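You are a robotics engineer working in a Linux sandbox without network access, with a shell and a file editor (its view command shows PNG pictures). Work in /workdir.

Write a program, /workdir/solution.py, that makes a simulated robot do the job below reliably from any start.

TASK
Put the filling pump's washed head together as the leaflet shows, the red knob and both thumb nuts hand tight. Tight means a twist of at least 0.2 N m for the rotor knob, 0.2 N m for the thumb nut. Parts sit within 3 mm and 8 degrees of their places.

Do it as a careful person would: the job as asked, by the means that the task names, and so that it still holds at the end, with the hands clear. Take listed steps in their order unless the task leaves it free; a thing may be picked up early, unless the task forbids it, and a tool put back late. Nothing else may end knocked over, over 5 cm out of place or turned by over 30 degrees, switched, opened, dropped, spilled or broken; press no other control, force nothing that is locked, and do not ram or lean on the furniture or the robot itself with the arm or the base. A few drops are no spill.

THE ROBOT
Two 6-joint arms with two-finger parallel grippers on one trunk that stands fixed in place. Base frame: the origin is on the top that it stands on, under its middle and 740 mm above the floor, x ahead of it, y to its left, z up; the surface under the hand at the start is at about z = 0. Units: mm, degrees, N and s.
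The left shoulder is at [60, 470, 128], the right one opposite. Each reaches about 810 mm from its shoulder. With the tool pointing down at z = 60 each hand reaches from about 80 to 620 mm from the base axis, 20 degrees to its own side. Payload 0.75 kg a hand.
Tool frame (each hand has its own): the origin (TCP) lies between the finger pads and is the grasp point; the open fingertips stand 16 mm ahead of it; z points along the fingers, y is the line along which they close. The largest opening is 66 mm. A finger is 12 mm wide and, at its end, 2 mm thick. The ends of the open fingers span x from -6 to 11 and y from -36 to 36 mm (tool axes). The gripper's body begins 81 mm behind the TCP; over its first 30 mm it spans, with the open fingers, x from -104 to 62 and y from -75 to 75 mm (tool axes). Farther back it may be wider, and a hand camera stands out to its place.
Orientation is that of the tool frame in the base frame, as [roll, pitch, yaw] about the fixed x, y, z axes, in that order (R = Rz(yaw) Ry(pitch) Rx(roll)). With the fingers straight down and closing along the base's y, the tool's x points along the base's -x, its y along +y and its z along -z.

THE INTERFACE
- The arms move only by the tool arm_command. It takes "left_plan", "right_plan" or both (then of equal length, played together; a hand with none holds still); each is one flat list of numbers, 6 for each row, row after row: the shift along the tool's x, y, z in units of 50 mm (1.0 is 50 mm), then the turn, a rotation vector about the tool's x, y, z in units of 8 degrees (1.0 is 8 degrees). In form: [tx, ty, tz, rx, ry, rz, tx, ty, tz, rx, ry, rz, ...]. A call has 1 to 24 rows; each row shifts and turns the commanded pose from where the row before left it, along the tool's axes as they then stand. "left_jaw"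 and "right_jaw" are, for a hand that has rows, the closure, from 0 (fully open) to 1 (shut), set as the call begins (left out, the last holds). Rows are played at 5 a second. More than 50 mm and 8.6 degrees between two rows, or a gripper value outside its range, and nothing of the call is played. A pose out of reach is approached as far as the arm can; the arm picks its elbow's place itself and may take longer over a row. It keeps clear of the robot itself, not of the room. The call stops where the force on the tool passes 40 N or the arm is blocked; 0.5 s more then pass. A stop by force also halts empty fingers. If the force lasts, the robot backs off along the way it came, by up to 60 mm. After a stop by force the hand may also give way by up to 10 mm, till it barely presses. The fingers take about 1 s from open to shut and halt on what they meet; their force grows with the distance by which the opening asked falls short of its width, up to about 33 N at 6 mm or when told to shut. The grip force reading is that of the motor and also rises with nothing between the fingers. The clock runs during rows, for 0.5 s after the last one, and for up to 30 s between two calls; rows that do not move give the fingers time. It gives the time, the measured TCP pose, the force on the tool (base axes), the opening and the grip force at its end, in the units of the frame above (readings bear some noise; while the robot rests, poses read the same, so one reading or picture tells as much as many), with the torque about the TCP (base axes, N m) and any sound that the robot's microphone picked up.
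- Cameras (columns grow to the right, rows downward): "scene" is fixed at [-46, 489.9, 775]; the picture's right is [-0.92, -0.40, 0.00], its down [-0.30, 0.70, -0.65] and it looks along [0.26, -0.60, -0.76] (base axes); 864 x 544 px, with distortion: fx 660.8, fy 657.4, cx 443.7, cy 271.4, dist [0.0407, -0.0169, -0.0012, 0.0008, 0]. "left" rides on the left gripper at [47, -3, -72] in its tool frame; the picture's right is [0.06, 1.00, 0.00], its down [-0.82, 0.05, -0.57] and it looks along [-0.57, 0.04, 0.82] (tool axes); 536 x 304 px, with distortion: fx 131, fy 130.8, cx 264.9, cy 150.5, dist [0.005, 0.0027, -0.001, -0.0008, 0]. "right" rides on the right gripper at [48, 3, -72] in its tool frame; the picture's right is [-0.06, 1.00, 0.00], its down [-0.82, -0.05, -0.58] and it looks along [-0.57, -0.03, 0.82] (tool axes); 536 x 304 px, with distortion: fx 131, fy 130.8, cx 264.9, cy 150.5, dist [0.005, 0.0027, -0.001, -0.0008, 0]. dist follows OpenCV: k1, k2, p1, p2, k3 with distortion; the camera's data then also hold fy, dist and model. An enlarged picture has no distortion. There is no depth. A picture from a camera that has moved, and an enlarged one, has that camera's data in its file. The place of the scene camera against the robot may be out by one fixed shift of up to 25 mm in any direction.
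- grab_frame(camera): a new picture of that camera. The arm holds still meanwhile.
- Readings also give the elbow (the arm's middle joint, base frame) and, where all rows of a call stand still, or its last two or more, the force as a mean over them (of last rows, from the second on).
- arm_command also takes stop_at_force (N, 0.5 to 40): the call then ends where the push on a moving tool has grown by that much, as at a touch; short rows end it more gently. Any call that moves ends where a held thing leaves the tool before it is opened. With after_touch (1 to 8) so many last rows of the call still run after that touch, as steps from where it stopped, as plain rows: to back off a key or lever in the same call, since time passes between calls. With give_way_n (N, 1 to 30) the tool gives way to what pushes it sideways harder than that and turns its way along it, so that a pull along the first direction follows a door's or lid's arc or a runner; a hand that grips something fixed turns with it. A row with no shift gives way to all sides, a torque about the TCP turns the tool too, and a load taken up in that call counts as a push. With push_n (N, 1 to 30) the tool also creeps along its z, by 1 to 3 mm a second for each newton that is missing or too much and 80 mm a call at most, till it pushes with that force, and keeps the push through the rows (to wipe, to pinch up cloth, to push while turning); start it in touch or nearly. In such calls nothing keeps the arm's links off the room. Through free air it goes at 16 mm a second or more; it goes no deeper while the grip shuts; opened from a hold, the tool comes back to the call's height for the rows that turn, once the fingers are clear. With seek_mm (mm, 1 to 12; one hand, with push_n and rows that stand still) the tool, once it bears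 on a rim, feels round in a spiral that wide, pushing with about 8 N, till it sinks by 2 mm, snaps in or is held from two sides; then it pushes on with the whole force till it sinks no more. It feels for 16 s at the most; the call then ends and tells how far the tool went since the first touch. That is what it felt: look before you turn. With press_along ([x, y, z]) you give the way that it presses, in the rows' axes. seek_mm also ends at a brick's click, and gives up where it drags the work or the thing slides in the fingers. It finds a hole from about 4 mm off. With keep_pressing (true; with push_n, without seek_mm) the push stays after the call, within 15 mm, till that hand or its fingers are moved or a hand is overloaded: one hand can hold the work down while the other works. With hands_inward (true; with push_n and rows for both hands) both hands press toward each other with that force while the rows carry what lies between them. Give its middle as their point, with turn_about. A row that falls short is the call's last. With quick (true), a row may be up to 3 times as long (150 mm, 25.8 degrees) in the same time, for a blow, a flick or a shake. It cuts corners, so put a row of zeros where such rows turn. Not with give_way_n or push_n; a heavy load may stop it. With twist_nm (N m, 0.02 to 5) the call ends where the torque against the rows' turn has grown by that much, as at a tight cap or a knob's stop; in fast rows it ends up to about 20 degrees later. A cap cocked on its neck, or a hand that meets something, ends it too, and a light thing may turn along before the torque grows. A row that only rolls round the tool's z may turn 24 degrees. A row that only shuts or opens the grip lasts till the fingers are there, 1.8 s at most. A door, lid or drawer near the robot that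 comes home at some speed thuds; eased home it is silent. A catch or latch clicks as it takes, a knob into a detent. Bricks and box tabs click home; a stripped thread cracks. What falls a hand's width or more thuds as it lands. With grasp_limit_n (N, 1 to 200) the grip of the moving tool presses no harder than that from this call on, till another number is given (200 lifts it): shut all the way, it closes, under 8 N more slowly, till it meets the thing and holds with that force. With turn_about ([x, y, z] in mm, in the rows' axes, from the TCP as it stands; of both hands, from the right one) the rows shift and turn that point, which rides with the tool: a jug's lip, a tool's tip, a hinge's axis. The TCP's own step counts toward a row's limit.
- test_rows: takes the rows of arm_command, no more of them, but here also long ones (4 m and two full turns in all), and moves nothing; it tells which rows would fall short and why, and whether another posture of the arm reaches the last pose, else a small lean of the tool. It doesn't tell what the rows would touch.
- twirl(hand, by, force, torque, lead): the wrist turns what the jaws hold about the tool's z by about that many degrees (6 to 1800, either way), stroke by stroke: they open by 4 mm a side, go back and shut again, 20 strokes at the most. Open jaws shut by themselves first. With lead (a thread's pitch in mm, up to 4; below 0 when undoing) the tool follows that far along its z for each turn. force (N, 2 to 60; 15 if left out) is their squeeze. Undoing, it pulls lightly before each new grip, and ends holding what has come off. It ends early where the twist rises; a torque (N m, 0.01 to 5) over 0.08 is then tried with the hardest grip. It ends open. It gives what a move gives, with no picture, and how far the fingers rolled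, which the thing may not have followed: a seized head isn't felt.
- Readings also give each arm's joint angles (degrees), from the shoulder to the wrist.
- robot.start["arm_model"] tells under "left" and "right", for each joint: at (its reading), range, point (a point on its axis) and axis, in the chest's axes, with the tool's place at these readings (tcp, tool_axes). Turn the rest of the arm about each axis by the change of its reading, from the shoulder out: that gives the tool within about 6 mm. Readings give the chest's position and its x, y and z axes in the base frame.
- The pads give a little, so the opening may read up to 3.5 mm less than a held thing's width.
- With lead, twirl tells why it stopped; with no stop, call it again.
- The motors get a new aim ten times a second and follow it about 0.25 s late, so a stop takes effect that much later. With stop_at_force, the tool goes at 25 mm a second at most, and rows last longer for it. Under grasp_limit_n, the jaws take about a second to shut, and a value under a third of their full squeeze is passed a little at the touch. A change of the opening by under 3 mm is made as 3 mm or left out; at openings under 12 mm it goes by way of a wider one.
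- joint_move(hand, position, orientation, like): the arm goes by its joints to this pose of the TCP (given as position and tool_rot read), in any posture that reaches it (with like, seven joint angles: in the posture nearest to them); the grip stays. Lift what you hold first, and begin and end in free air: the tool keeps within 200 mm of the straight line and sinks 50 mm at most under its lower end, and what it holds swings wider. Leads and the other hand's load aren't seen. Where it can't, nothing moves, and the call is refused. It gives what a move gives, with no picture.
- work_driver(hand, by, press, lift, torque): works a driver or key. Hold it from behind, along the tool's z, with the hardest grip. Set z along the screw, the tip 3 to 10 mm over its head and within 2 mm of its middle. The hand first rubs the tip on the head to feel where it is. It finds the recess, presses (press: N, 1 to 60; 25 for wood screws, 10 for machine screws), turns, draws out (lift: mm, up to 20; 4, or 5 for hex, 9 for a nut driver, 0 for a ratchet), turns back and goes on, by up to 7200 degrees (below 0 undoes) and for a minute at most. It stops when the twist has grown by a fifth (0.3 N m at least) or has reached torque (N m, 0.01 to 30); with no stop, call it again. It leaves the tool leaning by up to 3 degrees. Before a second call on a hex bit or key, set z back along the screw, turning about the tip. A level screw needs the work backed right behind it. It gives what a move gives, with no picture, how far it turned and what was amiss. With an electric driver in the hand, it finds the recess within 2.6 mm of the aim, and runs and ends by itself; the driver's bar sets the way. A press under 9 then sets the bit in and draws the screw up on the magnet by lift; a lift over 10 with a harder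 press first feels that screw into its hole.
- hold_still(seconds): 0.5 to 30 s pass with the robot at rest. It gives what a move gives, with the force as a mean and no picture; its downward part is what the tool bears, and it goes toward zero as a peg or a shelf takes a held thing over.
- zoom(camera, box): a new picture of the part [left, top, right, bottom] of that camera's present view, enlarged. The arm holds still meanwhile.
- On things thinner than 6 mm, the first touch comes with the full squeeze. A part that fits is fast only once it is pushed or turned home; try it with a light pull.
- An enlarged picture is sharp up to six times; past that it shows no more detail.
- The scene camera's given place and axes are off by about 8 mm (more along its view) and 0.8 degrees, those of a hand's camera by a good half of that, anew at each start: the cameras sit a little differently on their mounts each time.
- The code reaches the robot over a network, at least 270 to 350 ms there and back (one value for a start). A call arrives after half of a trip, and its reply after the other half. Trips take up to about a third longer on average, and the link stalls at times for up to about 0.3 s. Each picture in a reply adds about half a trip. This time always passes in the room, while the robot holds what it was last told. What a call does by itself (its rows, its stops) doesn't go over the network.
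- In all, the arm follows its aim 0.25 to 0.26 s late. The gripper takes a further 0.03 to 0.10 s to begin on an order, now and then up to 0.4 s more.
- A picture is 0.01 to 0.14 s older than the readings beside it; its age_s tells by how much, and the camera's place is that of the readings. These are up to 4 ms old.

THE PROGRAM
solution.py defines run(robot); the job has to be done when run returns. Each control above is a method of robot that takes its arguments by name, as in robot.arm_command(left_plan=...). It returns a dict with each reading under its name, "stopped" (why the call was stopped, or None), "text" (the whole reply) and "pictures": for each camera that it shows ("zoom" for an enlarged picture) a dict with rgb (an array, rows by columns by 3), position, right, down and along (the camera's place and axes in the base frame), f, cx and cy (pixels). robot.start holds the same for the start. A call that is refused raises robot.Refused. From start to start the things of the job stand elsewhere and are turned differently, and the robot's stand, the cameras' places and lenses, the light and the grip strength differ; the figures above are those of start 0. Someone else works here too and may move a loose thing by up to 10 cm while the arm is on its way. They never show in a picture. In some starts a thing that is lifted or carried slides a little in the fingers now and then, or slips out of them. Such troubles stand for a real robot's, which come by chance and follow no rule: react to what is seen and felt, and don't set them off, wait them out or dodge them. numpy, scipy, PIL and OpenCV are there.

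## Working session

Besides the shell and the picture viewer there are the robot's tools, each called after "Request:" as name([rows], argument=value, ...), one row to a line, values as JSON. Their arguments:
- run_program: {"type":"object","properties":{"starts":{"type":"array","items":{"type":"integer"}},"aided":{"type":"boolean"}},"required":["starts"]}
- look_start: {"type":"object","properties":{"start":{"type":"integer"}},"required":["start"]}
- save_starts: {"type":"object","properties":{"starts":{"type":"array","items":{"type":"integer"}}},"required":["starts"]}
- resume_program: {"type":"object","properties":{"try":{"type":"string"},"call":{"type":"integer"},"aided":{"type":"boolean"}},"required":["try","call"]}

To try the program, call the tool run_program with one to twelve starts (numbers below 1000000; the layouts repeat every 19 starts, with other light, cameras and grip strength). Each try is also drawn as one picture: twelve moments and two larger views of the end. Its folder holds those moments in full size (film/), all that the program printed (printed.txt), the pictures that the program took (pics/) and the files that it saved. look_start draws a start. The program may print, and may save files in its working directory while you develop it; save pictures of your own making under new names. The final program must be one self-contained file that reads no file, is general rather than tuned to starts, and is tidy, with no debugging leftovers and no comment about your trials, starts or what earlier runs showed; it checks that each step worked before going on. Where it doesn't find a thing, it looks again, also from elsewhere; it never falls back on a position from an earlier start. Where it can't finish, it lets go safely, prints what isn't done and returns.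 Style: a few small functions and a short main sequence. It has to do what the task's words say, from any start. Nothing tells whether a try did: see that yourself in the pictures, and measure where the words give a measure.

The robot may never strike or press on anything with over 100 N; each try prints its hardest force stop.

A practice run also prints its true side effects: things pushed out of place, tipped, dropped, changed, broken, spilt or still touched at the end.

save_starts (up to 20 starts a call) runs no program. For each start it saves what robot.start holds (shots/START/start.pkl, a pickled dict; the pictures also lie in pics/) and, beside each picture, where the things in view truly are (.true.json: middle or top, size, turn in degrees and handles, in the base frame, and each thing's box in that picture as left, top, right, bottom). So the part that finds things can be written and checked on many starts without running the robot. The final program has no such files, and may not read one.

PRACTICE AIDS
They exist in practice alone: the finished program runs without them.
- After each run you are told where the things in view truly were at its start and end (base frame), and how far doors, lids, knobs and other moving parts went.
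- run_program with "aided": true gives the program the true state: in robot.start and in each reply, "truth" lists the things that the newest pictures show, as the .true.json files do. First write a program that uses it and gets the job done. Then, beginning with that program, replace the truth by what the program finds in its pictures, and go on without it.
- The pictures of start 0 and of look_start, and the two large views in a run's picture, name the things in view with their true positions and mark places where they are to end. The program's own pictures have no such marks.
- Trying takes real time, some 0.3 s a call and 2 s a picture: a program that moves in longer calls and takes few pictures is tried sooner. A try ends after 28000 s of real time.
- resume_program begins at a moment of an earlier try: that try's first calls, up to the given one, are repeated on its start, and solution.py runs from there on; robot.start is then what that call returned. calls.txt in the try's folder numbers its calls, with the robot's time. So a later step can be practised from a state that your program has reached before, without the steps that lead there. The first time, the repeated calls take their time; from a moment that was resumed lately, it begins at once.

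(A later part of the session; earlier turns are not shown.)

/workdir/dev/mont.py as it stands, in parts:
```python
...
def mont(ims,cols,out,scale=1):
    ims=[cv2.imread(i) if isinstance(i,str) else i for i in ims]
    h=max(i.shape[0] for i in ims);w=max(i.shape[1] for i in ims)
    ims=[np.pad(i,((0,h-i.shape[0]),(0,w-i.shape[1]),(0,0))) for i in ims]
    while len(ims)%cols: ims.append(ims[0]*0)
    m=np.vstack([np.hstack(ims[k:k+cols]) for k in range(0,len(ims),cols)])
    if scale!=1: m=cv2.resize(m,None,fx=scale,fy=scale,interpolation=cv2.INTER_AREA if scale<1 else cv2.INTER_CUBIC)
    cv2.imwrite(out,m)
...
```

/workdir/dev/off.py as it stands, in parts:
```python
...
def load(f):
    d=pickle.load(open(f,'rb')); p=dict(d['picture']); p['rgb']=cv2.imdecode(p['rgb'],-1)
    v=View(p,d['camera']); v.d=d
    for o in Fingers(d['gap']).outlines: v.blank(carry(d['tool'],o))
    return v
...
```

```bash
cd /workdir; cat dev/p4_find.py dev/p5_search.py dev/p6_plan.py dev/p7_cell.py
```

```text
# ---------------------------------------------------------------- finding the pump

def locate_pump(robot):
    """Likely poses of the pump, from the scene camera."""
    height, width = robot.start["pictures"]["scene"]["rgb"].shape[:2]
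    picture = robot.zoom(camera="scene", box=[0, 0, width, height])["pictures"]["zoom"]
    view = View(picture, camera_of(picture))
    guesses = [pose((x, y, 0), UP * yaw) for x, y, yaw in product((160, 260, 360), (-100, 0, 100), range(0, 360, 6))]
    return match(view, PUMP, guesses, 60, grain=2.5, slack=(15, 15, 1.5, 1.5), keep=8)


def heading(arm, point):
    x, y, _ = point - arm.shoulder
    return np.degrees(np.arctan2(y, x))


def viewpoint(arm, point, back, lean=0, side=0, roll=0):
    """A pose of the hand that looks at a point from back mm away, leaning toward the arm's own shoulder."""
    facing = pose(point, UP * (heading(arm, point) + side))
    return facing @ about("y", -lean) @ about("z", roll - side) @ DOWN @ pose(-UP * back)


def solve_zero_errors(arms, sightings, pump):
    """Set the arms' zero errors so that all sightings agree on one level pump. Gives the pump's pose."""
    def placed(x):
        return pose((x[0], x[1], 0), UP * x[2])

    def misfit(x):
        errors = dict(zip(arms, x[3:].reshape(-1, 6)))
        misses = [inv(placed(x)) @ forward(arm.shoulder, q + errors[arm]) @ seen for arm, q, seen in sightings]
        weighted = [np.r_[(carry(M, UP * 95) - UP * 95) / 0.4, turn_of(M) / 0.2] for M in misses]
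        return np.r_[np.ravel(weighted), x[3:] / 2]

    start = np.r_[pump[:2, 3], np.degrees(np.arctan2(pump[1, 0], pump[0, 0])), *[arm.zero_error for arm in arms]]
    x = least_squares(misfit, start, loss="soft_l1").x
    for arm, error in zip(arms, x[3:].reshape(-1, 6)):
        arm.zero_error = error
    return placed(x)


def sight_pump(arm, pump, rough):
    """The pump's pose as the hand's camera sees it, or None."""
    view = arm.look(carry(pump, POSTS.points), 35 if rough else 15)
    if rough:
        guesses = spread(pump, (-30, -10, 10, 30), (-10, 10), (-4, 4, 176, 184), carry(pump, (0, 3, 0)))
    else:
        guesses = spread(pump, (-7, 7), (-6, 0, 6), (-2, 2))
    X, score = match(view, POSTS, guesses, 12, grain=1.5, slack=(15, 15, 8, 8), keep=10)[0]
    return X if score > 0.55 else None


def calibrate(arms, pump):
    """Look at the pump from several sides with each arm. Gives its pose."""
    sightings = []
    for arm in arms:
        count = 0
        for stance in [(110, 25, 0, 0), (90, 28, 45, 80), (220, 45, 0, 0), (90, 28, -45, -80), (130, 35, 20, -40)]:
            arm.travel(viewpoint(arm, carry(pump, UP * 90), *stance))
            seen = sight_pump(arm, pump, rough=count == 0)
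            if seen is not None:
                sightings.append((arm, arm.reading, inv(arm.tool) @ seen))
                pump, count = solve_zero_errors(arms, sightings, seen), count + 1
            if count == 4:
                break
        arm.park()
        if count < 2:
            raise Trouble("the pump wasn't found")
    return pump


# ---------------------------------------------------------------- finding the parts

def tinted(view, kind):
    """Which pixels have the colour of that kind of part."""
    green = view.tone[..., 1]
    hue = view.tone[..., [0, 2]] - green[..., None]
    return (norm(hue - kind.tint[:2], axis=2) < 0.22) & (green > np.median(green) + kind.tint[2])


def share_tinted(view, mask, thing):
    """How much of a thing's picture has its colour."""
    patch = np.zeros(mask.shape, np.uint8)
    cv2.fillConvexPoly(patch, cv2.convexHull(np.int32(view.pixel(thing.points))), 1)
    return mask[patch > 0].sum() / (patch.sum() + 1)


def search(view, kind, spots, reach, blockers):
    """The parts of a kind that rest within reach mm of these spots."""
    model, mask, found = kind.model, tinted(view, kind), []
    turns = [moved(T, -np.r_[carry(T, model.middle)[:2], carry(T, model.points)[:, 2].min()]) for T in kind.rests]
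    for spot in spots:
        (u, v), r = view.pixel(spot).astype(int), int(view.scale(spot) * (reach + model.radius))
        if not view.shows(spot)[0] or mask[max(v - r, 0):v + r, max(u - r, 0):u + r].sum() < 100:
            continue
        for X, score in match(view, model, [moved(T, spot) for T in turns], reach, 0.9, (), (5, 5, 15, 15), 12, 3):
            thing = Thing(kind, X, score)
            shown = len(view.in_sight(thing.points, blockers)) / len(model.points)
            if abs(thing.bottom - spot[2]) < 12 and shown > 0.65 and share_tinted(view, mask, thing) > 0.3:
                found.append(Thing(kind, X, score * (0.8 + 0.2 * shown)))
    return found


def inspect(arm, thing, blockers, reach):
    """A close look at a part that should be within reach mm of its known pose. Gives the part as it is seen."""
    view = arm.look(thing.points, reach)
    leans = [(0, 0, 0), swing(thing.pose[:3, 2], UP)] + [18 * T[:3, 0] for T in rests(QUARTERS)]
    guesses = [moved(thing.pose, UP * z, lean, thing.middle) for z in (-4, 0, 4) for lean in leans]
    if thing.kind is ROLLER and tilt_of(thing.pose) > 60:  # it is about as long as it is wide
        guesses += [moved(thing.pose, turn=UP * yaw, pivot=thing.middle) for yaw in ANY[1:12]]
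    if thing.kind.screwed and tilt_of(thing.pose) > 60:
        guesses += [X @ moved(pose(), turn=(180, 0, 0), pivot=thing.kind.hold) for X in guesses]
    return Thing(thing.kind, *match(view, thing.kind.model, guesses, reach, 0.6, blockers, (5, 5, 12, 12), keep=8)[0])


def sift(found, known, wanted, least):
    """The known things, and the best of the new finds that don't stand in them or in one another."""
    things = list(known)
    for kind in KINDS:
        finds = sorted((t for t in found if t.kind is kind and t.score > least), key=lambda t: -t.score)
        for thing in finds:
            if sum(t.kind is kind for t in things) < wanted.count(kind) and not any(map(thing.overlaps, things)):
                things.append(thing)
    return things


# ---------------------------------------------------------------- choosing a grasp

FINGER = np.array([[-81, -33, 25, 8, 42], [-50, -25, 21, 6, 42], [-35, -20, 18, 5, 25], [16, -1.4, 8.5, 0, 1.6]])
HOUSING = np.array([p for x, y, z in [((-35, 30), (-75, 75), (-125, -81)), ((-104, -35), (-23, 23), (-140, -81)),
                                      ((30, 64), (-12, 12), (-95, -66))]
                    for p in product(np.linspace(*x, 4), np.linspace(*y, 5), z)])
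STANDS = Model([(0, 500, disc(50))]
               + [(0, height, disc(r, 60, y)) for height, r in ((20, 108), (140, 75)) for y in (470, -470)], 50)
WALL = Model([(0, 282, box(5, 600))], 100)
SPARE = 10  # how much wider than a part the fingers open
HOVER = 12  # how far over its guides a part is lined up
WORST = 150  # the cost from which a plan isn't tried


@lru_cache
def hand_points(gap):
    """Points all over the hand and where its fingertips close, and the room that each should have."""
    points = [HOUSING]
    for z in (16, 12, 8, 3, -3, -10, -18, -26, -35, -43, -50, -65, -81):
        x0, x1, y0, y1 = (np.interp(z, FINGER[:, 0], c) for c in FINGER.T[1:])
        points += [list(product(np.linspace(x0, x1, 4), (side * (y0 + gap / 2), side * (y1 + gap / 2)), [z]))
                   for side in (1, -1)]
    points = np.vstack(points)
    closing = list(product(np.linspace(-3, 10, 5), (gap / 2 - 3.5, 3.5 - gap / 2), (15, 10)))
    return np.vstack([points, closing]), np.r_[2.5 + 0.08 * (16 - points[:, 2]), np.ones(len(closing))]


def crowding(points, room, obstacles):
    """A cost for points that come too near the table or other things."""
    gaps = [points[:, 2] + 0.5]
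    for model, X in obstacles:
        if norm(points - carry(X, model.middle), axis=1).min() < model.radius + 10:
            gaps.append(model.distance(carry(inv(X), points)) + (0.5 if model is BOARD else 0))
    return sum(max((room - gap).max(), 0) ** 2 for gap in gaps)


def awkwardness(arm, T, rise, gap, obstacles):
    """A cost for having the hand at T, with this opening, and lifting it by rise mm."""
    cost = (tilt_of(T @ DOWN) / 30) ** 2
    wrist = carry(T, -HAND * UP)
    if T[2, 2] > -0.3 or (wrist[0] < 65 and wrist[1] * arm.sign < 90):
        return np.inf
    for P in (T, moved(T, UP * rise)):
        q = joints(arm.shoulder, P)
        spare = np.minimum(q - JOINT_RANGE[0], JOINT_RANGE[1] - q)
        if spare.min() < 0:
            return np.inf
        cost += np.maximum(1 - spare / [10, 10, 26, 30, 10, 25], 0) ** 2 @ [3, 3, 7, 3, 3, 3] + (q[3] / 90) ** 2
    points, room = hand_points(gap)
    return cost + crowding(carry(T, points), room, obstacles)


@dataclass
class Grasp:
    tool: np.ndarray    # the tool's pose in the part's frame
    lean: float         # the angle between the fingers and the part's axis
    cost: float


def grasps(kind):
    pad = pose((0 if kind.screwed else -3, 0, kind.depth - 16))
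    leans = (0, 10, 20, 30) + tuple(range(40, 151, 10)) * (kind.fits is ANY)
    return [Grasp(pose(kind.hold, UP * yaw) @ about("y", lean) @ DOWN @ pad, abs(lean),
                  8 * (kind.broad and yaw == BEHIND))
            for yaw in kind.grips for lean in sorted({*leans, *np.negative(leans)})]


def alike(thing):
    """The poses that a part's present one can't be told from; a round part gets a level y axis."""
    kind, X = thing.kind, thing.pose
    if kind.fits is not ANY or not 8 < tilt_of(X) < 172:
        return [X]
    X = X @ about("z", np.degrees(np.arctan2(X[2, 1], X[2, 0])))
    flipped = moved(X, turn=X[:3, 1] * 180, pivot=thing.middle)
    return [X, flipped] if kind is ROLLER and tilt_of(X) > 60 else [X]


@dataclass
class Plan:
    cost: float
    arm: Arm = None
    start: np.ndarray = None
    grasp: Grasp = None
    goal: np.ndarray = None
    final: bool = False

    @property
    def tool(self):
        return self.start @ self.grasp.tool


def best_plan(arms, thing, obstacles, bias, goals, rise, lean_cost):
    """The best way to take a part to one of the goals (each a cost and a pose), which it meets from rise mm above."""
    picks = [Plan(awkwardness(arm, X @ grasp.tool, 25, thing.kind.width + SPARE, obstacles + [thing.solid])
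                  + grasp.cost + lean_cost(grasp.lean) + bias(arm, X @ grasp.tool), arm, X, grasp)
             for arm, X, grasp in product(arms, alike(thing), grasps(thing.kind)) if lean_cost(grasp.lean) < np.inf]
    best, known = Plan(WORST), {}
    for pick in sorted(picks, key=lambda p: p.cost):
        plans = []
        for cost, goal in goals:
            if pick.cost + cost < best.cost:
                T = goal @ pick.grasp.tool
                key = (pick.arm, *np.round(T.ravel(), 2))
                if key not in known:
                    known[key] = awkwardness(pick.arm, T, rise, thing.kind.width + 6, obstacles)
                plans.append(replace(pick, cost=pick.cost + cost + known[key], goal=goal))
        plans = sorted((plan for plan in plans if plan.cost < best.cost), key=lambda p: p.cost)[:3]
        if plans and pick.arm.reaches(pick.tool):
            best = next((plan for plan in plans if plan.arm.reaches(plan.goal @ plan.grasp.tool)), best)
    return best


# ---------------------------------------------------------------- the table as the robot knows it

TILES = [(x, y, 3) for x in range(-110, 480, 70) for y in range(-420, 421, 70)]
LEDGE = [(x, y, DECK) for x in (-55, 0, 55) for y in (-57, 57)]  # where a part can be stood on the pump
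OUTLOOKS = [(x, y) for y in (-215, 215) for x in (350, 270, 190, 115)]
MORE_OUTLOOKS = [(350, 0), (260, 0), (170, 0)] + [(x, side * y) for side in (1, -1) for x, y in
                                                  ((35, 215), (-45, 215), (330, 400), (230, 400))]
LIKELY, SURE = 0.54, 0.62  # shares of a part's edges that a close picture has to show


class Cell:
    def __init__(self, robot):
        self.robot, self.arms = robot, [Arm(robot, "right"), Arm(robot, "left")]
        self.pump, self.board, self.loose, self.fitted = None, [], [], []
        self.last_seen = {}  # for each kind, where one was last lost sight of
        self.chosen, self.failed = pose(), []  # the tool's pose in the latest grasp, and in those that came to nothing

    def head(self):
        """The pump's posts and what has been fitted to them, in the pump's frame."""
        return [(POSTS, pose())] + [thing.solid for thing in self.fitted]

    def spot(self, kind):
        """Where on the pump the next part of this kind goes."""
        count = sum(thing.kind is kind for thing in self.fitted)
        return pose((*{ROLLER: PINS, NUT: STUDS}.get(kind, [(0, 0)])[count], kind.seat))

    def solids(self, but=None):
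        built = [(model, self.pump @ X) for model, X in [(BODY, pose())] + self.head()]
        return built + self.board + [thing.solid for thing in self.loose if thing is not but]

    def obstacles(self, but):
        """All that the hand must keep clear of; the leaflet leans somewhere behind the pump and the parts."""
        foot = max(self.pump[0, 3] + 140, 370, *(thing.points[:, 0].max() + 20 for thing in self.loose))
        return self.solids(but) + [(STANDS, pose()), (WALL, pose((foot, 0, 0), (0, 20, 0)))]

    def use(self, arm):
        """Get the other arm out of this one's way."""
        for other in self.arms:
            if other is not arm:
                other.park()
        return arm

    def handiest(self, point):
        """The arm that reaches a point with ease; if both do, the one that is down there already."""
        costs = [max(norm((point - arm.shoulder)[:2]), 520) - (arm.tool[2, 3] < 185) for arm in self.arms]
        return self.use(self.arms[np.argmin(costs)])

    def clear_hands(self):
        """Open and lift any hand that is down among the things."""
        for arm in self.arms:
            arm.relax()
            if arm.tool[2, 3] < TRAVEL_HEIGHT - 40:
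                with suppress(Trouble):
                    arm.grip(min(arm.gap + 8, 66))
                    arm.rise(40)

    def find_pump(self):
        for arm in self.arms:
            arm.relax()
            arm.find_fingers()
            arm.park()
        for guess, _ in locate_pump(self.robot)[:3]:
            with suppress(Trouble):
                self.pump = calibrate(self.arms, guess)
                return
        raise Trouble("the pump wasn't found")

    def follow_pump(self, arm, blockers=(), wide=False, turn=1.0):
        """Measure the pump afresh, since it slides when it is pushed; its yaw may change by about that turn."""
        reach, guesses = (36, spread(self.pump, yaws=range(-9, 10, 3))) if wide else (12, [self.pump])
        view, head = arm.look(carry(self.pump, POSTS.points), reach * 2 / 3), Group(self.head())
        X, score = match(view, head, guesses, reach, 0.6, blockers, (3, 0.05, 0.05, turn), keep=12)[0]
        if score > 0.33 and len(view.contour(head, X, blockers)[0]) > 90:
            self.pump = X

    def find_board(self):
        arm = self.use(self.arms[1])
        arm.travel(pose((215, 215, 270)) @ DOWN)
        view = arm.look([(60, 50, 0), (60, 380, 0), (440, 215, 0)])
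        guesses = spread(pose((250, 215, 0)), range(-105, 106, 30), yaws=range(-18, 19, 3))
        X, score = match(view, BOARD, guesses, 17, 2.0, self.solids(), (9, 1, 0.2, 3), keep=12)[0]
        self.board = [(BOARD, pose((*X[:2, 3], 0), UP * turn_of(X)[2]))] * bool(score > 0.35)

    def scan(self, x, y, kinds, found):
        """Add to found the parts of these kinds that a hand sees from high over that place, each seen twice."""
        arm = self.use(self.arms[int(y >= 0)])
        arm.travel(pose((x, y, TRAVEL_HEIGHT)) @ DOWN, 66)
        view = arm.look([(x - 100, y - 180, 10), (x - 100, y + 180, 10), (x + 70, y, 10)], 2)
        fitted = [Thing(thing.kind, self.pump @ thing.pose) for thing in self.fitted]
        head = [(side, 10, min(thing.middle[2] + 5, 110)) for thing in fitted[-1:] for side in (-30, 30)]
        spots = np.vstack([TILES, carry(self.pump, LEDGE + [(-45, 0, DECK), (45, 0, DECK)] + head)])
        leaflet = max(X[0, 3] for _, X in [(PUMP, self.pump)] + self.board) + 175  # its drawings look like parts
        for kind in kinds:
            sure = [thing for thing in fitted + self.loose + found if thing.kind is kind and thing.score > SURE]
            for thing in sift(search(view, kind, spots, 40, [(BODY, self.pump)]), sure, SEQUENCE + KINDS, 0.45):
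                if thing.middle[0] < leaflet and not any(map(thing.overlaps, self.loose + sure)):
                    seen = inspect(arm, thing, [], 8)
                    if kind is NUT and 60 < tilt_of(seen.pose) < 120:  # edge on, it looks like much else
                        seen.score -= 0.06
                    found.append(seen)

    def survey(self):
        found = []
        for x, y in OUTLOOKS:
            self.scan(x, y, KINDS, found)
        self.loose = sift(found, [], SEQUENCE, LIKELY)

    def find(self, kind):
        """A loose part of this kind; if none is known, it is looked for, first where it was lost."""
        found, wanted = [], SEQUENCE[len(self.fitted):]
        best = np.add(self.last_seen.get(kind, (200, 200))[:2], (30, 0))
        for x, y in sorted(OUTLOOKS + MORE_OUTLOOKS, key=lambda at: norm((at - best) * (1.5, 1))):
            if not any(thing.kind is kind for thing in self.loose):
                self.scan(x, y, [kind], found)
                self.loose = sift(found, self.loose, wanted, SURE)
        self.loose = sift(found, self.loose, wanted, LIKELY)
        for thing in self.loose:
            if thing.kind is kind:
                return thing
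        raise Trouble(f"no {kind.name} was found")

    def lose(self, thing):
        self.loose.remove(thing)
        self.last_seen[thing.kind] = thing.middle
```

```bash
cd /workdir; cat dev/p8_work.py; cat dev/hook.py; cat dev/off.py; cat dev/key.sh dev/sum.sh
```

```text
# ---------------------------------------------------------------- taking a part

def clearings(arm, thing, obstacles):
    """Where a part can lie on the bare table with its top toward the arm, each with a cost for the lack of room."""
    spots = np.array([(x, y, 3) for x in range(110, 400, 25) for y in range(-40, 320, 25)])
    room = np.min([model.distance(carry(inv(X), spots)) + 30 * (model is BOARD) for model, X in obstacles], 0)
    lying = pose(UP * thing.kind.width / 2) @ about("y", -90) @ pose(-thing.kind.model.middle)
    return [(20 - room[i] / 10, pose(spots[i] * [1, 1, 0], UP * (heading(arm, spots[i]) + yaw)) @ lying)
            for i in np.argsort(-room)[:4] for yaw in (-30, 0, 30)]


def choose(cell, thing, loyalty=0):
    """Plan to fit a part at once if that goes well; else to stand it on the pump, or to lay it where there is room.

    A grasp that the hand is poised for costs less by the loyalty; one that has failed costs more."""
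    def bias(arm, T):
        return 12 * sum(close(T, failed) for failed in cell.failed) - loyalty * close(arm.tool, moved(T, UP * 30))

    kind, obstacles = thing.kind, cell.obstacles(but=thing)
    seats = [(0, cell.pump @ cell.spot(kind) @ about("z", yaw)) for yaw in kind.fits]
    take_to = partial(best_plan, cell.arms, thing, obstacles, bias)
    plans = [take_to(seats, kind.entry - kind.seat + HOVER, lambda lean: (lean / 15) ** 2 if lean <= 30 else np.inf)]
    plans[0].final = True
    if plans[0].cost > 6 and len(kind.fits) > 1:
        free = [at for at in LEDGE if kind is not NUT or at[1] < 0]
        ledges = [(6, cell.pump @ pose(at, UP * yaw)) for at in free for yaw in ANY[::2]]
        plans.append(take_to(ledges, 20, lambda lean: 0 if lean < 75 else np.inf))
    if min(plan.cost for plan in plans) > 25 and tilt_of(thing.pose) > 60:
        plans.append(take_to(clearings(cell.arms[1], thing, obstacles), 20, lambda lean: 0))
    plan = min(plans, key=lambda p: p.cost)
    if not plan.arm:
        cell.lose(thing)
        raise Trouble(f"the {kind.name} is out of reach")
    cell.chosen = plan.tool
    return plan


def approach(cell, thing):
    """Hover over a part, and look and plan again until the plan holds."""
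    plan = choose(cell, thing)
    for loyalty in (1, 4, 12, 30):
        cell.use(plan.arm).travel(moved(plan.tool, UP * 30), thing.kind.width + SPARE)
        seen = inspect(plan.arm, thing, cell.solids(but=thing), 15)
        if seen.score < 0.43:
            cell.lose(thing)
            raise Trouble(f"the {thing.kind.name} isn't where it was")
        thing.pose = seen.pose
        plan = choose(cell, thing, loyalty)
        if close(plan.arm.tool, moved(plan.tool, UP * 30)):
            return plan
    raise Trouble(f"no steady way to grip the {thing.kind.name}")


class Load:
    """A part in a hand, from its pick-up until it is let go."""

    def __init__(self, cell, thing, plan):
        self.cell, self.thing, self.kind, self.plan, self.arm = cell, thing, thing.kind, plan, plan.arm
        self.held = inv(plan.grasp.tool)

    @property
    def pose(self):
        return self.arm.tool @ self.held

    def caught(self):
        return abs(self.arm.gap + 1 - self.kind.width) < 3.5

    def pick(self):
        arm, T = self.arm, self.plan.tool
        arm.move(moved(T, UP * 25), moved(T, UP * 14), step=6, gap=self.kind.width + SPARE)
        arm.move(moved(T, UP * 6), step=4)
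        arm.settle(T, 1.5, 2, 3)
        self.held = inv(arm.tool) @ self.plan.start
        self.held[1, 3] -= carry(self.held, self.kind.hold)[1]
        arm.grip(0)
        if not self.caught():
            raise Trouble(f"the {self.kind.name} wasn't caught")
        self.cell.loose.remove(self.thing)
        arm.rise(35)
        self.look()

    def look(self):
        """Measure how the part lies in the fingers; if it isn't plainly as it was, it is looked for more widely."""
        kind, fits = self.kind, []
        view = self.arm.look(carry(self.pose, kind.model.points), 6)
        for slides, leans in [((-3, 0, 3), (-8, 0, 8)), (range(-9, 10, 3), range(-40, 41, 10))]:
            guesses = [self.arm.tool @ moved(self.held, UP * z, (0, lean, 0), carry(self.held, kind.hold))
                       for z in slides for lean in leans]
            if not fits or fits[0][1] < 0.55:
                fits += match(view, kind.model, guesses, max(slides) + 3, 0.4, [], (4, 4, 8, 8), keep=5)
        X, score = max(fits, key=lambda fit: fit[1])
        if score < 0.35 or not self.caught():
            raise Trouble(f"the {kind.name} isn't seen in the hand")
        self.held = inv(self.arm.tool) @ X

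    def set_down(self, goal):
        self.arm.travel(moved(goal, UP * 20) @ inv(self.held))
        with suppress(Trouble):
            self.look()
        for height in (10, 4, 0, -2):
            if (self.pose - goal)[2, 3] > 0 and not self.arm.bears:
                self.arm.move(moved(goal, UP * height) @ inv(self.held), step=4)
        self.cell.loose.insert(0, Thing(self.kind, goal))
        self.let_go(35)

    def let_go(self, lift):
        self.arm.grip(max(self.arm.gap, self.kind.width) + 7)
        self.arm.rise(lift)
        self.arm.relax()

    def give_up(self):
        """Put the part back if it is still held; else remember where the hand lost it."""
        self.arm.relax()
        if self.thing in self.cell.loose:
            self.let_go(35)
        elif self.arm.gap > 5 and self.arm.reply[self.arm.side + "_grip_force"] > 5:
            self.set_down(self.plan.start)
        else:
            self.cell.last_seen[self.kind] = self.arm.tool[:3, 3]


# ---------------------------------------------------------------- putting a part on its guides

class Fitting:
    """A held part on its way onto its guides."""

    def __init__(self, load):
        self.load, self.kind, self.arm, self.cell = load, load.kind, load.arm, load.cell
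        self.spot, self.entry = inv(load.cell.pump) @ load.plan.goal, self.kind.entry - self.kind.seat

    def tool_at(self, height):
        return moved(self.cell.pump @ self.spot, UP * height) @ inv(self.load.held)

    @property
    def offset(self):
        """Where the part is from its seat."""
        return (self.load.pose - self.cell.pump @ self.spot)[:3, 3]

    @property
    def height(self):
        return self.offset[2]

    def look(self):
        """Measure the held part and the pump from one place."""
        self.load.look()
        self.cell.follow_pump(self.arm, [(self.kind.model, self.load.pose)], turn=0.02 if self.kind.broad else 1)
        if norm(turn_of(self.load.plan.grasp.tool @ self.load.held)) > 25 and self.kind.fits is not ANY:
            raise Trouble(f"the {self.kind.name} has slipped in the fingers")

    def line_up(self):
        self.arm.travel(self.tool_at(self.entry + HOVER))
        self.look()
        self.arm.move(self.tool_at(self.entry + 7), step=4)
        self.look()
        self.arm.settle(self.tool_at(self.entry + 4), 0.7, 2.5, 5)

    def lower(self, to):
        """Go down step by step. Tells whether the part got there without being held up."""
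        aim = self.height
        with suppress(Trouble):
            while self.height > to + 1 and aim > to - 4:
                aim = max(aim - (4 if aim > self.entry - 6 or aim < to + 8 else 7), to - 4)
                self.arm.move(self.tool_at(aim), step=10)
                if self.height > aim + 7 or norm(self.offset[:2]) > 3 or self.arm.bears:
                    break
        askew = max(norm(self.offset[:2]) - 1, 0) * self.kind.screwed  # then it may only lean on the thread's tip
        return self.height < to + 2.5 - 2 * askew

    def seek(self):
        """Feel round for the way in."""
        self.arm.command(np.zeros((2, 6)), push_n=6, seek_mm=3, press_along=(-UP @ self.arm.tool[:3, :3]).tolist())
        self.arm.relax()

    def slide_on(self):
        """Slide the part home or, if it is screwed, onto the tip of its thread, and let go of it."""
        depth = self.entry - 3.8 if self.kind.screwed else 0
        for turn in (0, 2.5, -5):
            self.spot = self.spot @ about("z", turn * (self.kind is DISC))  # the rotor has some play on its shaft
            self.line_up()
            if self.lower(depth) or self.seek() or self.lower(depth):
                return self.load.let_go(self.entry - depth + 20)
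            self.arm.rise(self.entry + HOVER - self.height)
        raise Trouble(f"the {self.kind.name} doesn't go on")


def check(cell, kind, arm=None):
    """The next part of a kind, if it is seen on its guides: by a hand that is there already, or from two sides."""
    thread = (kind.entry - kind.seat) * kind.screwed
    for roll in [None] * bool(arm) + [40, -40]:
        middle = carry(cell.pump @ cell.spot(kind), kind.model.middle)
        if roll:
            arm = cell.handiest(middle)
            arm.travel(viewpoint(arm, middle, 100, 15, roll=roll))
        halfway = cell.spot(kind) @ pose(UP * thread / 2)
        cell.follow_pump(arm, [(kind.model, cell.pump @ halfway)], wide=bool(roll))
        meant = Thing(kind, cell.pump @ halfway)
        cell.loose = [thing for thing in cell.loose if not (thing.kind is kind and thing.overlaps(meant))]
        seen = inspect(arm, meant, cell.solids(), 8)
        miss = inv(meant.pose) @ seen.pose
        if seen.score > 0.45 and norm(miss[:2, 3]) < 3 and abs(miss[2, 3]) < 3 + thread / 2 and norm(turn_of(miss)) < 7:
            return seen
    cell.loose[:0] = [seen] * bool(seen.score > 0.55)
    return None


def preview(cell, plan):
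    """Measure the pump from straight above, with the empty hand turned as it will be when it brings the part."""
    T = plan.goal @ plan.grasp.tool
    cell.use(plan.arm).travel(moved(T, carry(cell.pump, UP * 190) - T[:3, 3]), 30)
    for wide in (True, False):
        cell.follow_pump(plan.arm, wide=wide)


def put_on(cell, kind):
    """Fetch a part, changing the grip on it as often as needed, and put it on the pump. Gives the arm that did it."""
    for _ in range(5):
        thing = cell.find(kind)
        if kind.broad:
            preview(cell, choose(cell, thing))
        load = Load(cell, thing, approach(cell, thing))
        try:
            load.pick()
            if load.plan.final:
                Fitting(load).slide_on()
                return load.arm
            load.set_down(load.plan.goal)
        except Trouble:
            load.give_up()
            raise
    raise Trouble(f"no good grip on the {kind.name}")


# ---------------------------------------------------------------- screwing

STROKE = 160        # the wrist turns from minus to plus this angle
LIGHT, FIRM = 10, 200
ENOUGH, AMPLE = 0.27, 0.3  # N m as read; both leave room for the wrist's own friction


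def over(arm, thing):
    """The tool's pose at the start of a stroke: upright, unless the arm has to lean it a little to reach."""
    for lean in range(7):
        T = viewpoint(arm, carry(thing.pose, thing.kind.hold), 16 - thing.kind.depth, lean)
        if joints(arm.shoulder, T)[2] > 23:
            break
    return T @ about("z", -STROKE - joints(arm.shoulder, T)[5])


def regrip(arm, thing):
    """Open, turn the wrist back and centre the fingers on a part that sits on its thread."""
    arm.grip(thing.kind.width + SPARE)
    arm.move(moved(arm.tool, UP * max(thing.points[:, 2].max() + 18 - arm.tool[2, 3], 0)))
    arm.roll(-STROKE)
    seen = inspect(arm, thing, [], 10)
    if seen.score < 0.35:
        raise Trouble(f"the {thing.kind.name} isn't seen on its thread")
    thing.pose = pose(seen.pose[:3, 3])
    arm.move(moved(over(arm, thing), UP * 8), step=5)
    arm.settle(over(arm, thing), 1.3, 2, 4)


def squeeze(arm, thing, force):
    arm.grip(0, force)
    if abs(arm.gap + 1 - thing.kind.width) > 3.5:
        raise Trouble(f"the {thing.kind.name} isn't on its thread")


def tighten(arm):
    """Turn on until the twist is ample or the stroke ends. Gives the greatest twist."""
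    twists = [0]
    if not arm.roll(STROKE - 40, 7, twist_nm=0.2):
        while max(twists) < AMPLE and len(twists) < 7 and arm.aim[5] < STROKE:
            arm.roll(arm.aim[5] + 5)
            twists.append(arm.twist)
    return max(twists)


def screw_home(cell, thing):
    """Run a part down with a light grip, then tighten it until a fresh, firm grip finds it tight and seated."""
    arm = cell.handiest(thing.middle)
    arm.travel(moved(over(arm, thing), UP * 25), thing.kind.width + SPARE)
    near_seat, tight = False, 0
    for _ in range(20):
        regrip(arm, thing)
        left = thing.pose[2, 3] - thing.kind.seat
        near_seat = left < (3.5 if near_seat else 2)
        squeeze(arm, thing, FIRM if near_seat else LIGHT)
        if near_seat:
            tight = tight + 1 if tighten(arm) > ENOUGH else 0
        else:
            near_seat = not arm.roll(STROKE, twist_nm=0.1)
        if tight == 2:
            break
    arm.grip(thing.kind.width + SPARE)
    arm.rise(35)
    if tight < 2:
        raise Trouble(f"the {thing.kind.name} isn't tight")


# ---------------------------------------------------------------- the job

def fit(cell, kind):
    """Put the next part in its place, trying again when something goes wrong."""
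    cell.failed = []
    for attempt in range(8):
        try:
            thing = attempt and check(cell, kind) or check(cell, kind, put_on(cell, kind))
            if not thing:
                cell.last_seen[kind] = cell.pump[:3, 3]
                raise Trouble(f"the {kind.name} doesn't sit in its place")
            if kind.screwed:
                screw_home(cell, thing)
            cell.fitted.append(Thing(kind, cell.spot(kind)))
            return
        except Trouble as trouble:
            print(f"trying again: {trouble}")
            cell.failed.append(cell.chosen)
            cell.clear_hands()
    raise Trouble(f"the {kind.name} couldn't be fitted")


def run(robot):
    cell = Cell(robot)
    try:
        cell.find_pump()
        cell.find_board()
        cell.survey()
        for kind in SEQUENCE:
            fit(cell, kind)
    except (Trouble, robot.Refused) as trouble:
        print(f"{trouble}; not done:", ", ".join(kind.name for kind in SEQUENCE[len(cell.fitted):]))
    with suppress(Trouble, robot.Refused):
        cell.clear_hands()
        for arm in cell.arms:
            arm.park()


# ================= development hook =================
import re, pickle as _pk, time as _tm, os as _os
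np.set_printoptions(suppress=True, linewidth=220, precision=1)
_LOG = open('log.txt', 'w', buffering=1)
_S = dict(n=0, view=None, img=None, t=0, truth=None, call=0)
_STD = {'t', 'truth', 'chest position', 'chest axes'} | {f'{s}_{k}' for s in ('left', 'right') for k in ('position', 'tool_rot', 'contact_force', 'torque', 'finger_gap', 'grip_force', 'joint angles', 'elbow', 'mean_force')}
def log(*a): print(*a, file=_LOG)
def _flush():
    if _S['img'] is not None: cv2.imwrite(f"v{_S['n']:03}.jpg", _S['img'], [1, 88])
class _Proxy:
    def __init__(s, r): s._r = r; s.start = r.start; s.Refused = r.Refused; _S['truth'] = r.start.get('truth')
    def __getattr__(s, name):
        f = getattr(s._r, name)
        def call(**k):
            r = f(**k); _S['call'] += 1
            if r.get('truth'): _S['truth'] = r['truth']
            _S['t'] = r.get('t', _S['t'])
            if name == 'test_rows':
                if 'every row' not in r['text']: log(f"  #{_S['call']} test", re.sub(r'row [\d, ]+ ', '', r['text'])[:110])
            elif name != 'zoom':
                side = k.get('hand') or ('left' if 'left_plan' in k else 'right')
                kk = {a.replace('_plan', '').replace('left', 'L').replace('right', 'R'): (len(b) // 6 if a.endswith('plan') else b) for a, b in k.items() if a != 'press_along'}
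                extra = [l for l in r['text'].split('\n') if l.split(':')[0] not in _STD and 'joints allow' not in l and '_mean force' not in l]
                log(f"  #{_S['call']} {_S['t']} {name[:5].replace('arm_c', '')}", *[f'{a}={round(b,2) if isinstance(b,float) else b}' for a, b in kk.items()], '|', r.get(side + '_position'), 'F', r.get(side + '_contact_force'), 'M', r.get(side + '_torque'), 'g', r.get(side + '_finger_gap'), r.get(side + '_grip_force'), 'STOP' if r.get('stopped') else '', ' / '.join(extra)[:400])
            return r
        return call
_View_init = View.__init__
def _vi(s, picture, camera):
    _View_init(s, picture, camera); _flush(); _S['n'] += 1; s.n = _S['n']; _S['view'] = s
    _S['img'] = np.ascontiguousarray(s.rgb[:, :, ::-1]); cv2.putText(_S['img'], str(s.n), (3, 14), 0, .5, (0, 0, 255), 1)
    s.picture = picture
View.__init__ = _vi
_look = Arm.look
def _lk(s, *a, **k):
    v = _look(s, *a, **k)
    _pk.dump(dict(picture={k: (cv2.imencode('.png', x)[1] if k == 'rgb' else x) for k, x in v.picture.items()}, camera=v.camera, tool=s.tool, gap=s.gap, side=s.side, reading=s.reading, mount=s.mount, truth=_S['truth']), open(f'v{v.n:03}.pkl', 'wb'))
    return v
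Arm.look = _lk
_depth = [0]
def _name(m):
    for k, v in globals().items():
        if v is m or (isinstance(v, Kind) and v.model is m): return k
    return type(m).__name__
def _shown(view, model, X, sc, bl):
    _S['pts'] = len(view.contour(model, X, bl)[1])
    if view is _S['view']:
        for u in view.contour(model, X, bl)[1]: cv2.circle(_S['img'], tuple((u * 16).astype(int).tolist()), 10, (0, 255, 255) if sc > .5 else (255, 0, 255), -1, cv2.LINE_AA, 4)
        _flush()
    log(f"    v{view.n} {_name(model)} {sc:.2f} n{_S['pts']} at {carry(X, model.middle)} tilt {tilt_of(X):.1f} yaw {np.degrees(np.arctan2(X[1,0],X[0,0])):.1f}")
_match, _refine = match, refine
def match(view, model, guesses, reach, grain=0.7, blockers=(), *a, **k):
    _depth[0] += 1; out = _match(view, model, guesses, reach, grain, blockers, *a, **k); _depth[0] -= 1
    if not _depth[0]: _shown(view, model, *out[0], blockers)
    return out
def refine(view, model, X, blockers=(), *a, **k):
    out = _refine(view, model, X, blockers, *a, **k)
    if not _depth[0]: _shown(view, model, *out, blockers)
    return out
_search = search
def search(view, *a):
    _depth[0] += 1; out = _search(view, *a); _depth[0] -= 1
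    return out
def ck(cell, name):
    st = dict(pump=cell.pump, board=[X for _, X in cell.board], loose=[(t.kind.name, t.pose) for t in cell.loose], fitted=[(t.kind.name, t.pose) for t in cell.fitted],
              arms=[{k: v for k, v in a.__dict__.items() if k not in ('robot', 'reply')} for a in cell.arms], call=_S['call'])
    _pk.dump(st, open(f'ck_{name}.pkl', 'wb')); log('CHECKPOINT', name, 'call', _S['call'], 't', _S['t'])
def restore(robot, f):
    st = _pk.load(open(f, 'rb')); K = {k.name: k for k in KINDS}; cell = Cell.__new__(Cell); cell.robot = robot; cell.arms = []; cell.last_seen = {}; cell.chosen = pose(); cell.failed = []; _S['call'] = st['call']
    for d in st['arms']:
        a = Arm.__new__(Arm); a.__dict__.update(d); a.robot = robot; cell.arms.append(a)
        if a.side + '_position' in robot.start: a.note(robot.start)
    cell.pump = st['pump']; cell.board = [(BOARD, X) for X in st['board']]
    cell.loose = [Thing(K[n], X) for n, X in st['loose']]; cell.fitted = [Thing(K[n], X) for n, X in st['fitted']]
    return cell
def show(tag, T): log('   ', tag, T[:3, 3], 'turn', turn_of(T))
def tr(name): return [(t['centre'], t['tilt'], t['yaw']) for t in _S['truth'] or [] if name.split()[-1] in t['name'].split()[-1]]
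def _wrapf(owner, name, before=None, after=None):
    d = owner if isinstance(owner, dict) else None
    f = d[name] if d else getattr(owner, name)
    def g(*a, **k):
        if before: before(*a, **k)
        r = f(*a, **k)
        if after: after(r, *a, **k)
        return r
    if d: d[name] = g
    else: setattr(owner, name, g)
_G = globals()
def _off(f): return inv(f.cell.pump @ f.spot) @ f.load.pose
_wrapf(_G, 'fit', lambda cell, kind: (ck(cell, len(cell.fitted)), log('=====', kind.name, _S['t'])), lambda r, c, k: log('  FITTED', k.name, _S['t']))
_wrapf(_G, 'choose', None, lambda p, cell, th, *a: log('  plan', p.arm.side, 'BEHIND' * bool(p.grasp.cost), p.grasp.lean, round(p.cost, 1), 'final' if p.final else p.goal[:3, 3]))
_wrapf(Load, 'pick', lambda l: log('  pick', l.thing.middle, round(tilt_of(l.thing.pose)), 'truth', min(tr(l.kind.name), key=lambda t: norm(t[0] - l.thing.middle), default=None)))
_wrapf(Load, 'look', None, lambda r, l, *a: log('    held', carry(l.plan.grasp.tool @ l.held, l.kind.hold) - l.kind.hold, turn_of(l.plan.grasp.tool @ l.held), l.arm.gap))
_wrapf(Load, 'give_up', lambda l: log('  GIVE UP', l.arm.gap))
_wrapf(Cell, 'survey', None, lambda r, c: [log('  found', t.kind.name, t.middle, round(t.score, 2), round(tilt_of(t.pose))) for t in c.loose])
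_wrapf(Cell, 'follow_pump', lambda c, *a, **k: _S.update(old=c.pump), lambda r, c, arm, *a, **k: log('    pump', arm.side, (inv(_S['old']) @ c.pump)[:3, 3], round(turn_of(inv(_S['old']) @ c.pump)[2], 1), 'z', round(c.pump[2, 3], 1)))
_wrapf(_G, 'check', None, lambda r, c, k, *a: log('  CHECK', k.name, r and ((inv(c.pump @ c.spot(k)) @ r.pose)[:3, 3], round(r.score, 2), round(tilt_of(r.pose), 1))))
_wrapf(Fitting, 'line_up', None, lambda r, f: show('lined', _off(f)))
_wrapf(Fitting, 'lower', None, lambda r, f, *a: show(f'lowered {r}', _off(f)))
_wrapf(Fitting, 'seek', None, lambda r, f, *a: show('SOUGHT', _off(f)))
_wrapf(_G, 'regrip', None, lambda r, arm, th: log('  regrip', arm.side, 'left', round(th.pose[2, 3] - th.kind.seat, 1), 'off', (arm.tool - over(arm, th))[:3, 3], min(tr(th.kind.name), key=lambda t: norm(t[0] - th.middle), default=None), 'elbow', round(arm.reading[2])))
_wrapf(_G, 'tighten', None, lambda r, arm: log('  TWIST', r, 'at', round(arm.reading[5])))
_wrapf(Arm, 'roll', None, lambda r, arm, *a, **k: log('    tw', round(arm.twist, 2), r))
_wrapf(_G, 'inspect', None, lambda r, arm, th, bl, reach: th.score < 1 and log('    INSP', th.kind.name, th.middle, round(th.score, 2), round(tilt_of(th.pose)), '->', r.middle, round(r.score, 2), round(tilt_of(r.pose))))
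def _ti(s, *a): Exception.__init__(s, *a); 'torque grew' in a[0] or 'sank' in a[0] or log('  TROUBLE', *a)
Trouble.__init__ = _ti
_run = globals().get('run')
def run(robot):
    t = _tm.time()
    try: (globals().get('experiment') or _run)(_Proxy(robot))
    except Exception as e:
        import traceback; log(traceback.format_exc()); print('CRASH', repr(e))
    finally: _flush(); log('real', round(_tm.time() - t), 'cpu', round(_tm.process_time()))
def _mv(r, s, *poses, **k):
    if k.get('step', 45) <= 6 and norm((s.tool - poses[-1])[:3, 3]) > 7: log('    BIGMISS', s.side, (s.tool - poses[-1])[:3, 3])
    if k.get('step', 45) <= 6 and _S.get('joints'):
        g = joints(s.shoulder, poses[-1]) - s.zero_error
        with np.printoptions(precision=2): log('       miss', s.reading - g, 'lead', s.aim - s.reading + s.sag(s.reading), 'lag', s.lag[0, :5], s.lag[1, :5], 'xyz', np.round((s.tool - poses[-1])[:3, 3], 1))
_wrapf(Arm, 'move', None, _mv)
import sys,pickle,glob,time,json; sys.path.insert(0,'/workdir/dev')
from main import *
import main
from mont import mont
np.set_printoptions(suppress=True, linewidth=220, precision=1)
NAMES={'pump rotor':ROTOR,'pump roller':ROLLER,'rotor disc':DISC,'rotor knob':KNOB,'tube track':TRACK,'pump cover':COVER,'thumb nut':NUT}
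def load(f):
    d=pickle.load(open(f,'rb')); p=dict(d['picture']); p['rgb']=cv2.imdecode(p['rgb'],-1)
    v=View(p,d['camera']); v.d=d
    for o in Fingers(d['gap']).outlines: v.blank(carry(d['tool'],o))
    return v
def truth(s): return json.load(open(f'/workdir/shots/{s%19}/pics/000_scene.true.json'))['things']
def draw(v,items,s=1):
    im=cv2.resize(v.rgb[:,:,::-1],None,fx=s,fy=s,interpolation=cv2.INTER_CUBIC)
    for model,X in items:
        for u in v.contour(model,X)[1]: cv2.circle(im,tuple((((u+.5)*s-.5)*16).astype(int).tolist()),9,(0,255,255),-1,cv2.LINE_AA,4)
    return im
def tguesses(t):
    k=NAMES[t['name']]; c=np.array(t['centre']); base=pose(c,UP*t['yaw'])@pose(-k.model.middle)
    if t['tilt']<2: return [base]
    if t['tilt']>80: return [pose(c,UP*a)@about('x',90)@pose(-k.model.middle) for a in range(0,360,15)]
    return [moved(base,turn=t['tilt']*np.array([np.cos(a),np.sin(a),0]),pivot=c) for a in np.arange(12)*np.pi/6]
#!/bin/bash
# key.sh TRY FROM_CHECKPOINT N : key lines of a log
awk -v c="CHECKPOINT $2 " 'index($0,c)==1{p=1} p' /workdir/runs/$1/log.txt | grep -v '^  #' | cut -c1-150 | head -${3:-40}
#!/bin/bash
# sum.sh RUN : one-glance summary of each start of a run
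for d in /workdir/runs/$1_start*; do echo "--- $(basename $d)"; grep -E 'TROUBLE|FITTED|SOUGHT|TWIST|GIVE|Error|^real' $d/log.txt | sed -E 's/ +/ /g; s/FITTED (thumb )?//; s/SOUGHT.*/SOUGHT/' | cut -c1-110 | tr '\n' ';'; echo; done
```

```bash
cd /workdir; dev/key.sh 027_start50 8 70; ls runs/027_start50 | grep -v '^v' ; cat runs/027_start50/printed.txt | head -20
```

```text
CHECKPOINT 8 call 581 t 801.4
===== cover 801.4
  plan right  20 7.8 final
    v141 Group 0.50 n981 at [247.1 -51.7  94.7] tilt 0.1 yaw -85.0
    pump right [-0.6  0.3  0.1] -0.1 z 0.3
    v142 Group 0.43 n831 at [247.1 -51.7  94.7] tilt 0.1 yaw -85.1
    pump right [ 0.  -0.1  0.1] -0.1 z 0.4
  plan right  20 7.8 final
    v143 COVER 0.82 n318 at [ 117.  -278.9   18.6] tilt 4.0 yaw 149.4
    INSP cover [ 118.5 -279.6   19.1] 0.72 4 -> [ 117.  -278.9   18.6] 0.82 4
  plan right  20 6.7 final
  pick [ 117.  -278.9   18.6] 4 truth None
    v144 COVER 0.78 n231 at [ 118.2 -278.2   55.1] tilt 4.2 yaw 149.3
    held [0.  0.2 1.2] [-0.2 -0.2 -0.2] 35.1
  TROUBLE stopped in row 5 (right hand): the held thing left the tool; the commanded pose is now the measured one
  GIVE UP 0.0
    v145 Group 0.70 n335 at [247.1 -52.2  94.7] tilt 0.1 yaw -85.0
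    pump right [ 0.6 -0.  -0. ] 0.0 z 0.4
    v146 COVER 0.40 n323 at [231.5 -53.3 116.5] tilt 1.2 yaw -85.1
    v147 Group 0.65 n280 at [246.9 -51.8  94.7] tilt 0.1 yaw -85.2
    pump right [-0.5 -0.2  0. ] -0.2 z 0.4
    v148 COVER 0.36 n239 at [228.3 -53.6 111.7] tilt 11.6 yaw -85.1
  CHECK cover None
    v153 COVER 0.59 n478 at [  66.5 -297.1   24.1] tilt 17.4 yaw -25.9
    INSP cover [  66.5 -297.5   23. ] 0.63 17 -> [  66.5 -297.1   24.1] 0.59 17
  plan right  10 0.7 final
    v169 Group 0.57 n712 at [247.1 -51.2  94.8] tilt 0.1 yaw -84.9
    pump right [-0.5  0.2  0. ] 0.3 z 0.5
    v170 Group 0.53 n661 at [247.1 -51.1  94.8] tilt 0.1 yaw -84.9
    pump right [-0. -0.  0.] -0.1 z 0.5
  plan right  10 0.7 final
    v171 COVER 0.63 n358 at [  64.9 -297.9   24.6] tilt 17.9 yaw -25.9
    INSP cover [  66.5 -297.1   24.1] 0.59 17 -> [  64.9 -297.9   24.6] 0.63 18
  plan right  10 -0.3 final
  pick [  64.9 -297.9   24.6] 18 truth None
  TROUBLE the cover wasn't caught
  GIVE UP 0.0
    v172 Group 0.68 n357 at [247.2 -52.3  94.8] tilt 0.1 yaw -84.9
    pump right [1.2 0.  0. ] 0.0 z 0.5
    v173 COVER 0.40 n350 at [232.1 -53.3 116.3] tilt 0.8 yaw -85.1
    v174 Group 0.63 n284 at [246.8 -52.3  94.8] tilt 0.1 yaw -85.3
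    pump right [-0.2 -0.4  0. ] -0.4 z 0.5
    v175 COVER 0.40 n265 at [228.7 -53.9 110.9] tilt 12.4 yaw -85.5
  CHECK cover None
  plan right  10 12.7 final
    v176 Group 0.59 n725 at [247.2 -51.   94.9] tilt 0.1 yaw -84.9
    pump right [-1.   0.5  0. ] 0.4 z 0.6
    v177 Group 0.53 n675 at [247.1 -51.   94.9] tilt 0.1 yaw -84.9
    pump right [ 0.  -0.1  0. ] -0.0 z 0.6
  plan right  10 12.7 final
    v178 COVER 0.62 n348 at [  64.8 -297.9   24.5] tilt 17.9 yaw -25.9
    INSP cover [  64.9 -297.9   24.6] 0.59 18 -> [  64.8 -297.9   24.5] 0.62 18
  plan right  10 11.7 final
  pick [  64.8 -297.9   24.5] 18 truth None
  TROUBLE the cover wasn't caught
  GIVE UP 0.0
    v179 Group 0.68 n361 at [247.5 -52.2  94.9] tilt 0.1 yaw -84.8
    pump right [ 1.2  0.3 -0. ] 0.1 z 0.6
    v180 COVER 0.39 n342 at [231.8 -53.2 116.4] tilt 1.7 yaw -85.2
    v181 Group 0.66 n277 at [246.8 -52.1  94.9] tilt 0.1 yaw -85.3
    pump right [-0.4 -0.7  0. ] -0.5 z 0.6
    v182 COVER 0.38 n279 at [228.2 -53.4 112.3] tilt 13.3 yaw -85.4
  CHECK cover None
  plan right BEHIND 20 13.3 final
    v183 Group 0.56 n688 at [247.2 -50.7  94.9] tilt 0.2 yaw -84.9
    pump right [-1.2  0.5  0. ] 0.4 z 0.6
    v184 Group 0.48 n677 at [247.3 -50.8  95. ] tilt 0.2 yaw -85.0
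    pump right [-0.1  0.   0. ] -0.1 z 0.7
  plan right BEHIND 20 13.3 final
    v185 COVER 0.71 n349 at [  65.3 -297.8   24.9] tilt 18.1 yaw -25.9
calls.txt
ck_0.pkl
ck_1.pkl
ck_2.pkl
ck_3.pkl
ck_4.pkl
ck_5.pkl
ck_6.pkl
ck_7.pkl
ck_8.pkl
film
film.png
log.txt
pics
printed.txt
solution.py
trying again: stopped in row 5 (right hand): the held thing left the tool; the commanded pose is now the measured one
trying again: the cover wasn't caught
trying again: the cover wasn't caught
trying again: the cover wasn't caught
trying again: the cover wasn't caught
trying again: the cover wasn't caught
trying again: the cover wasn't caught
trying again: the cover wasn't caught
the cover couldn't be fitted; not done: cover, thumb nut, thumb nut
```

```bash
cd /workdir; cat dev/mont.py; python3 dev/mont.py 2 /tmp/m.png runs/027_start50/v153.jpg runs/027_start50/v171.jpg
```

```text
import sys,cv2,numpy as np
def mont(ims,cols,out,scale=1):
    ims=[cv2.imread(i) if isinstance(i,str) else i for i in ims]
    h=max(i.shape[0] for i in ims);w=max(i.shape[1] for i in ims)
    ims=[np.pad(i,((0,h-i.shape[0]),(0,w-i.shape[1]),(0,0))) for i in ims]
    while len(ims)%cols: ims.append(ims[0]*0)
    m=np.vstack([np.hstack(ims[k:k+cols]) for k in range(0,len(ims),cols)])
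    if scale!=1: m=cv2.resize(m,None,fx=scale,fy=scale,interpolation=cv2.INTER_AREA if scale<1 else cv2.INTER_CUBIC)
    cv2.imwrite(out,m)
if __name__=='__main__': mont(sys.argv[3:],int(sys.argv[1]),sys.argv[2])
```

```bash
cd /workdir; cat > /tmp/a.py <<'E'
import sys; sys.path.insert(0,'/workdir/dev')
from off import *
ims=[load(f'/workdir/runs/027_start50/v{n}.pkl').rgb[:,:,::-1] for n in (143,153,171,185)]
mont([np.ascontiguousarray(i) for i in ims],2,'/tmp/m.png')
E
python3 /tmp/a.py; sed -n '/v144 COVER/,/GIVE UP/p' runs/027_start50/log.txt | cut -c1-220
```

```text
    v144 COVER 0.78 n231 at [ 118.2 -278.2   55.1] tilt 4.2 yaw 149.3
    held [0.  0.2 1.2] [-0.2 -0.2 -0.2] 35.1
  #605 831.2  R=24 | [115.2, -288.5, 204.6] F [1.9, 1.7, 0.3] M [0.09, 0.01, 0.01] g 0.0 18.2 STOP stopped in row 5 (right hand): the held thing left the tool; the commanded pose is now the measured one
  #606 832.2 joint hand=right position=[115.7037720772517, -287.80529573006766, 208.3604098699089] orientation=[171.97848593510005, 12.040349260638601, 45.46973832358969] like=[74.4, -21.8, 0.0, 117.8, -1.3, 99.3, -151.9
  TROUBLE stopped in row 5 (right hand): the held thing left the tool; the commanded pose is now the measured one
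  GIVE UP 0.0
```

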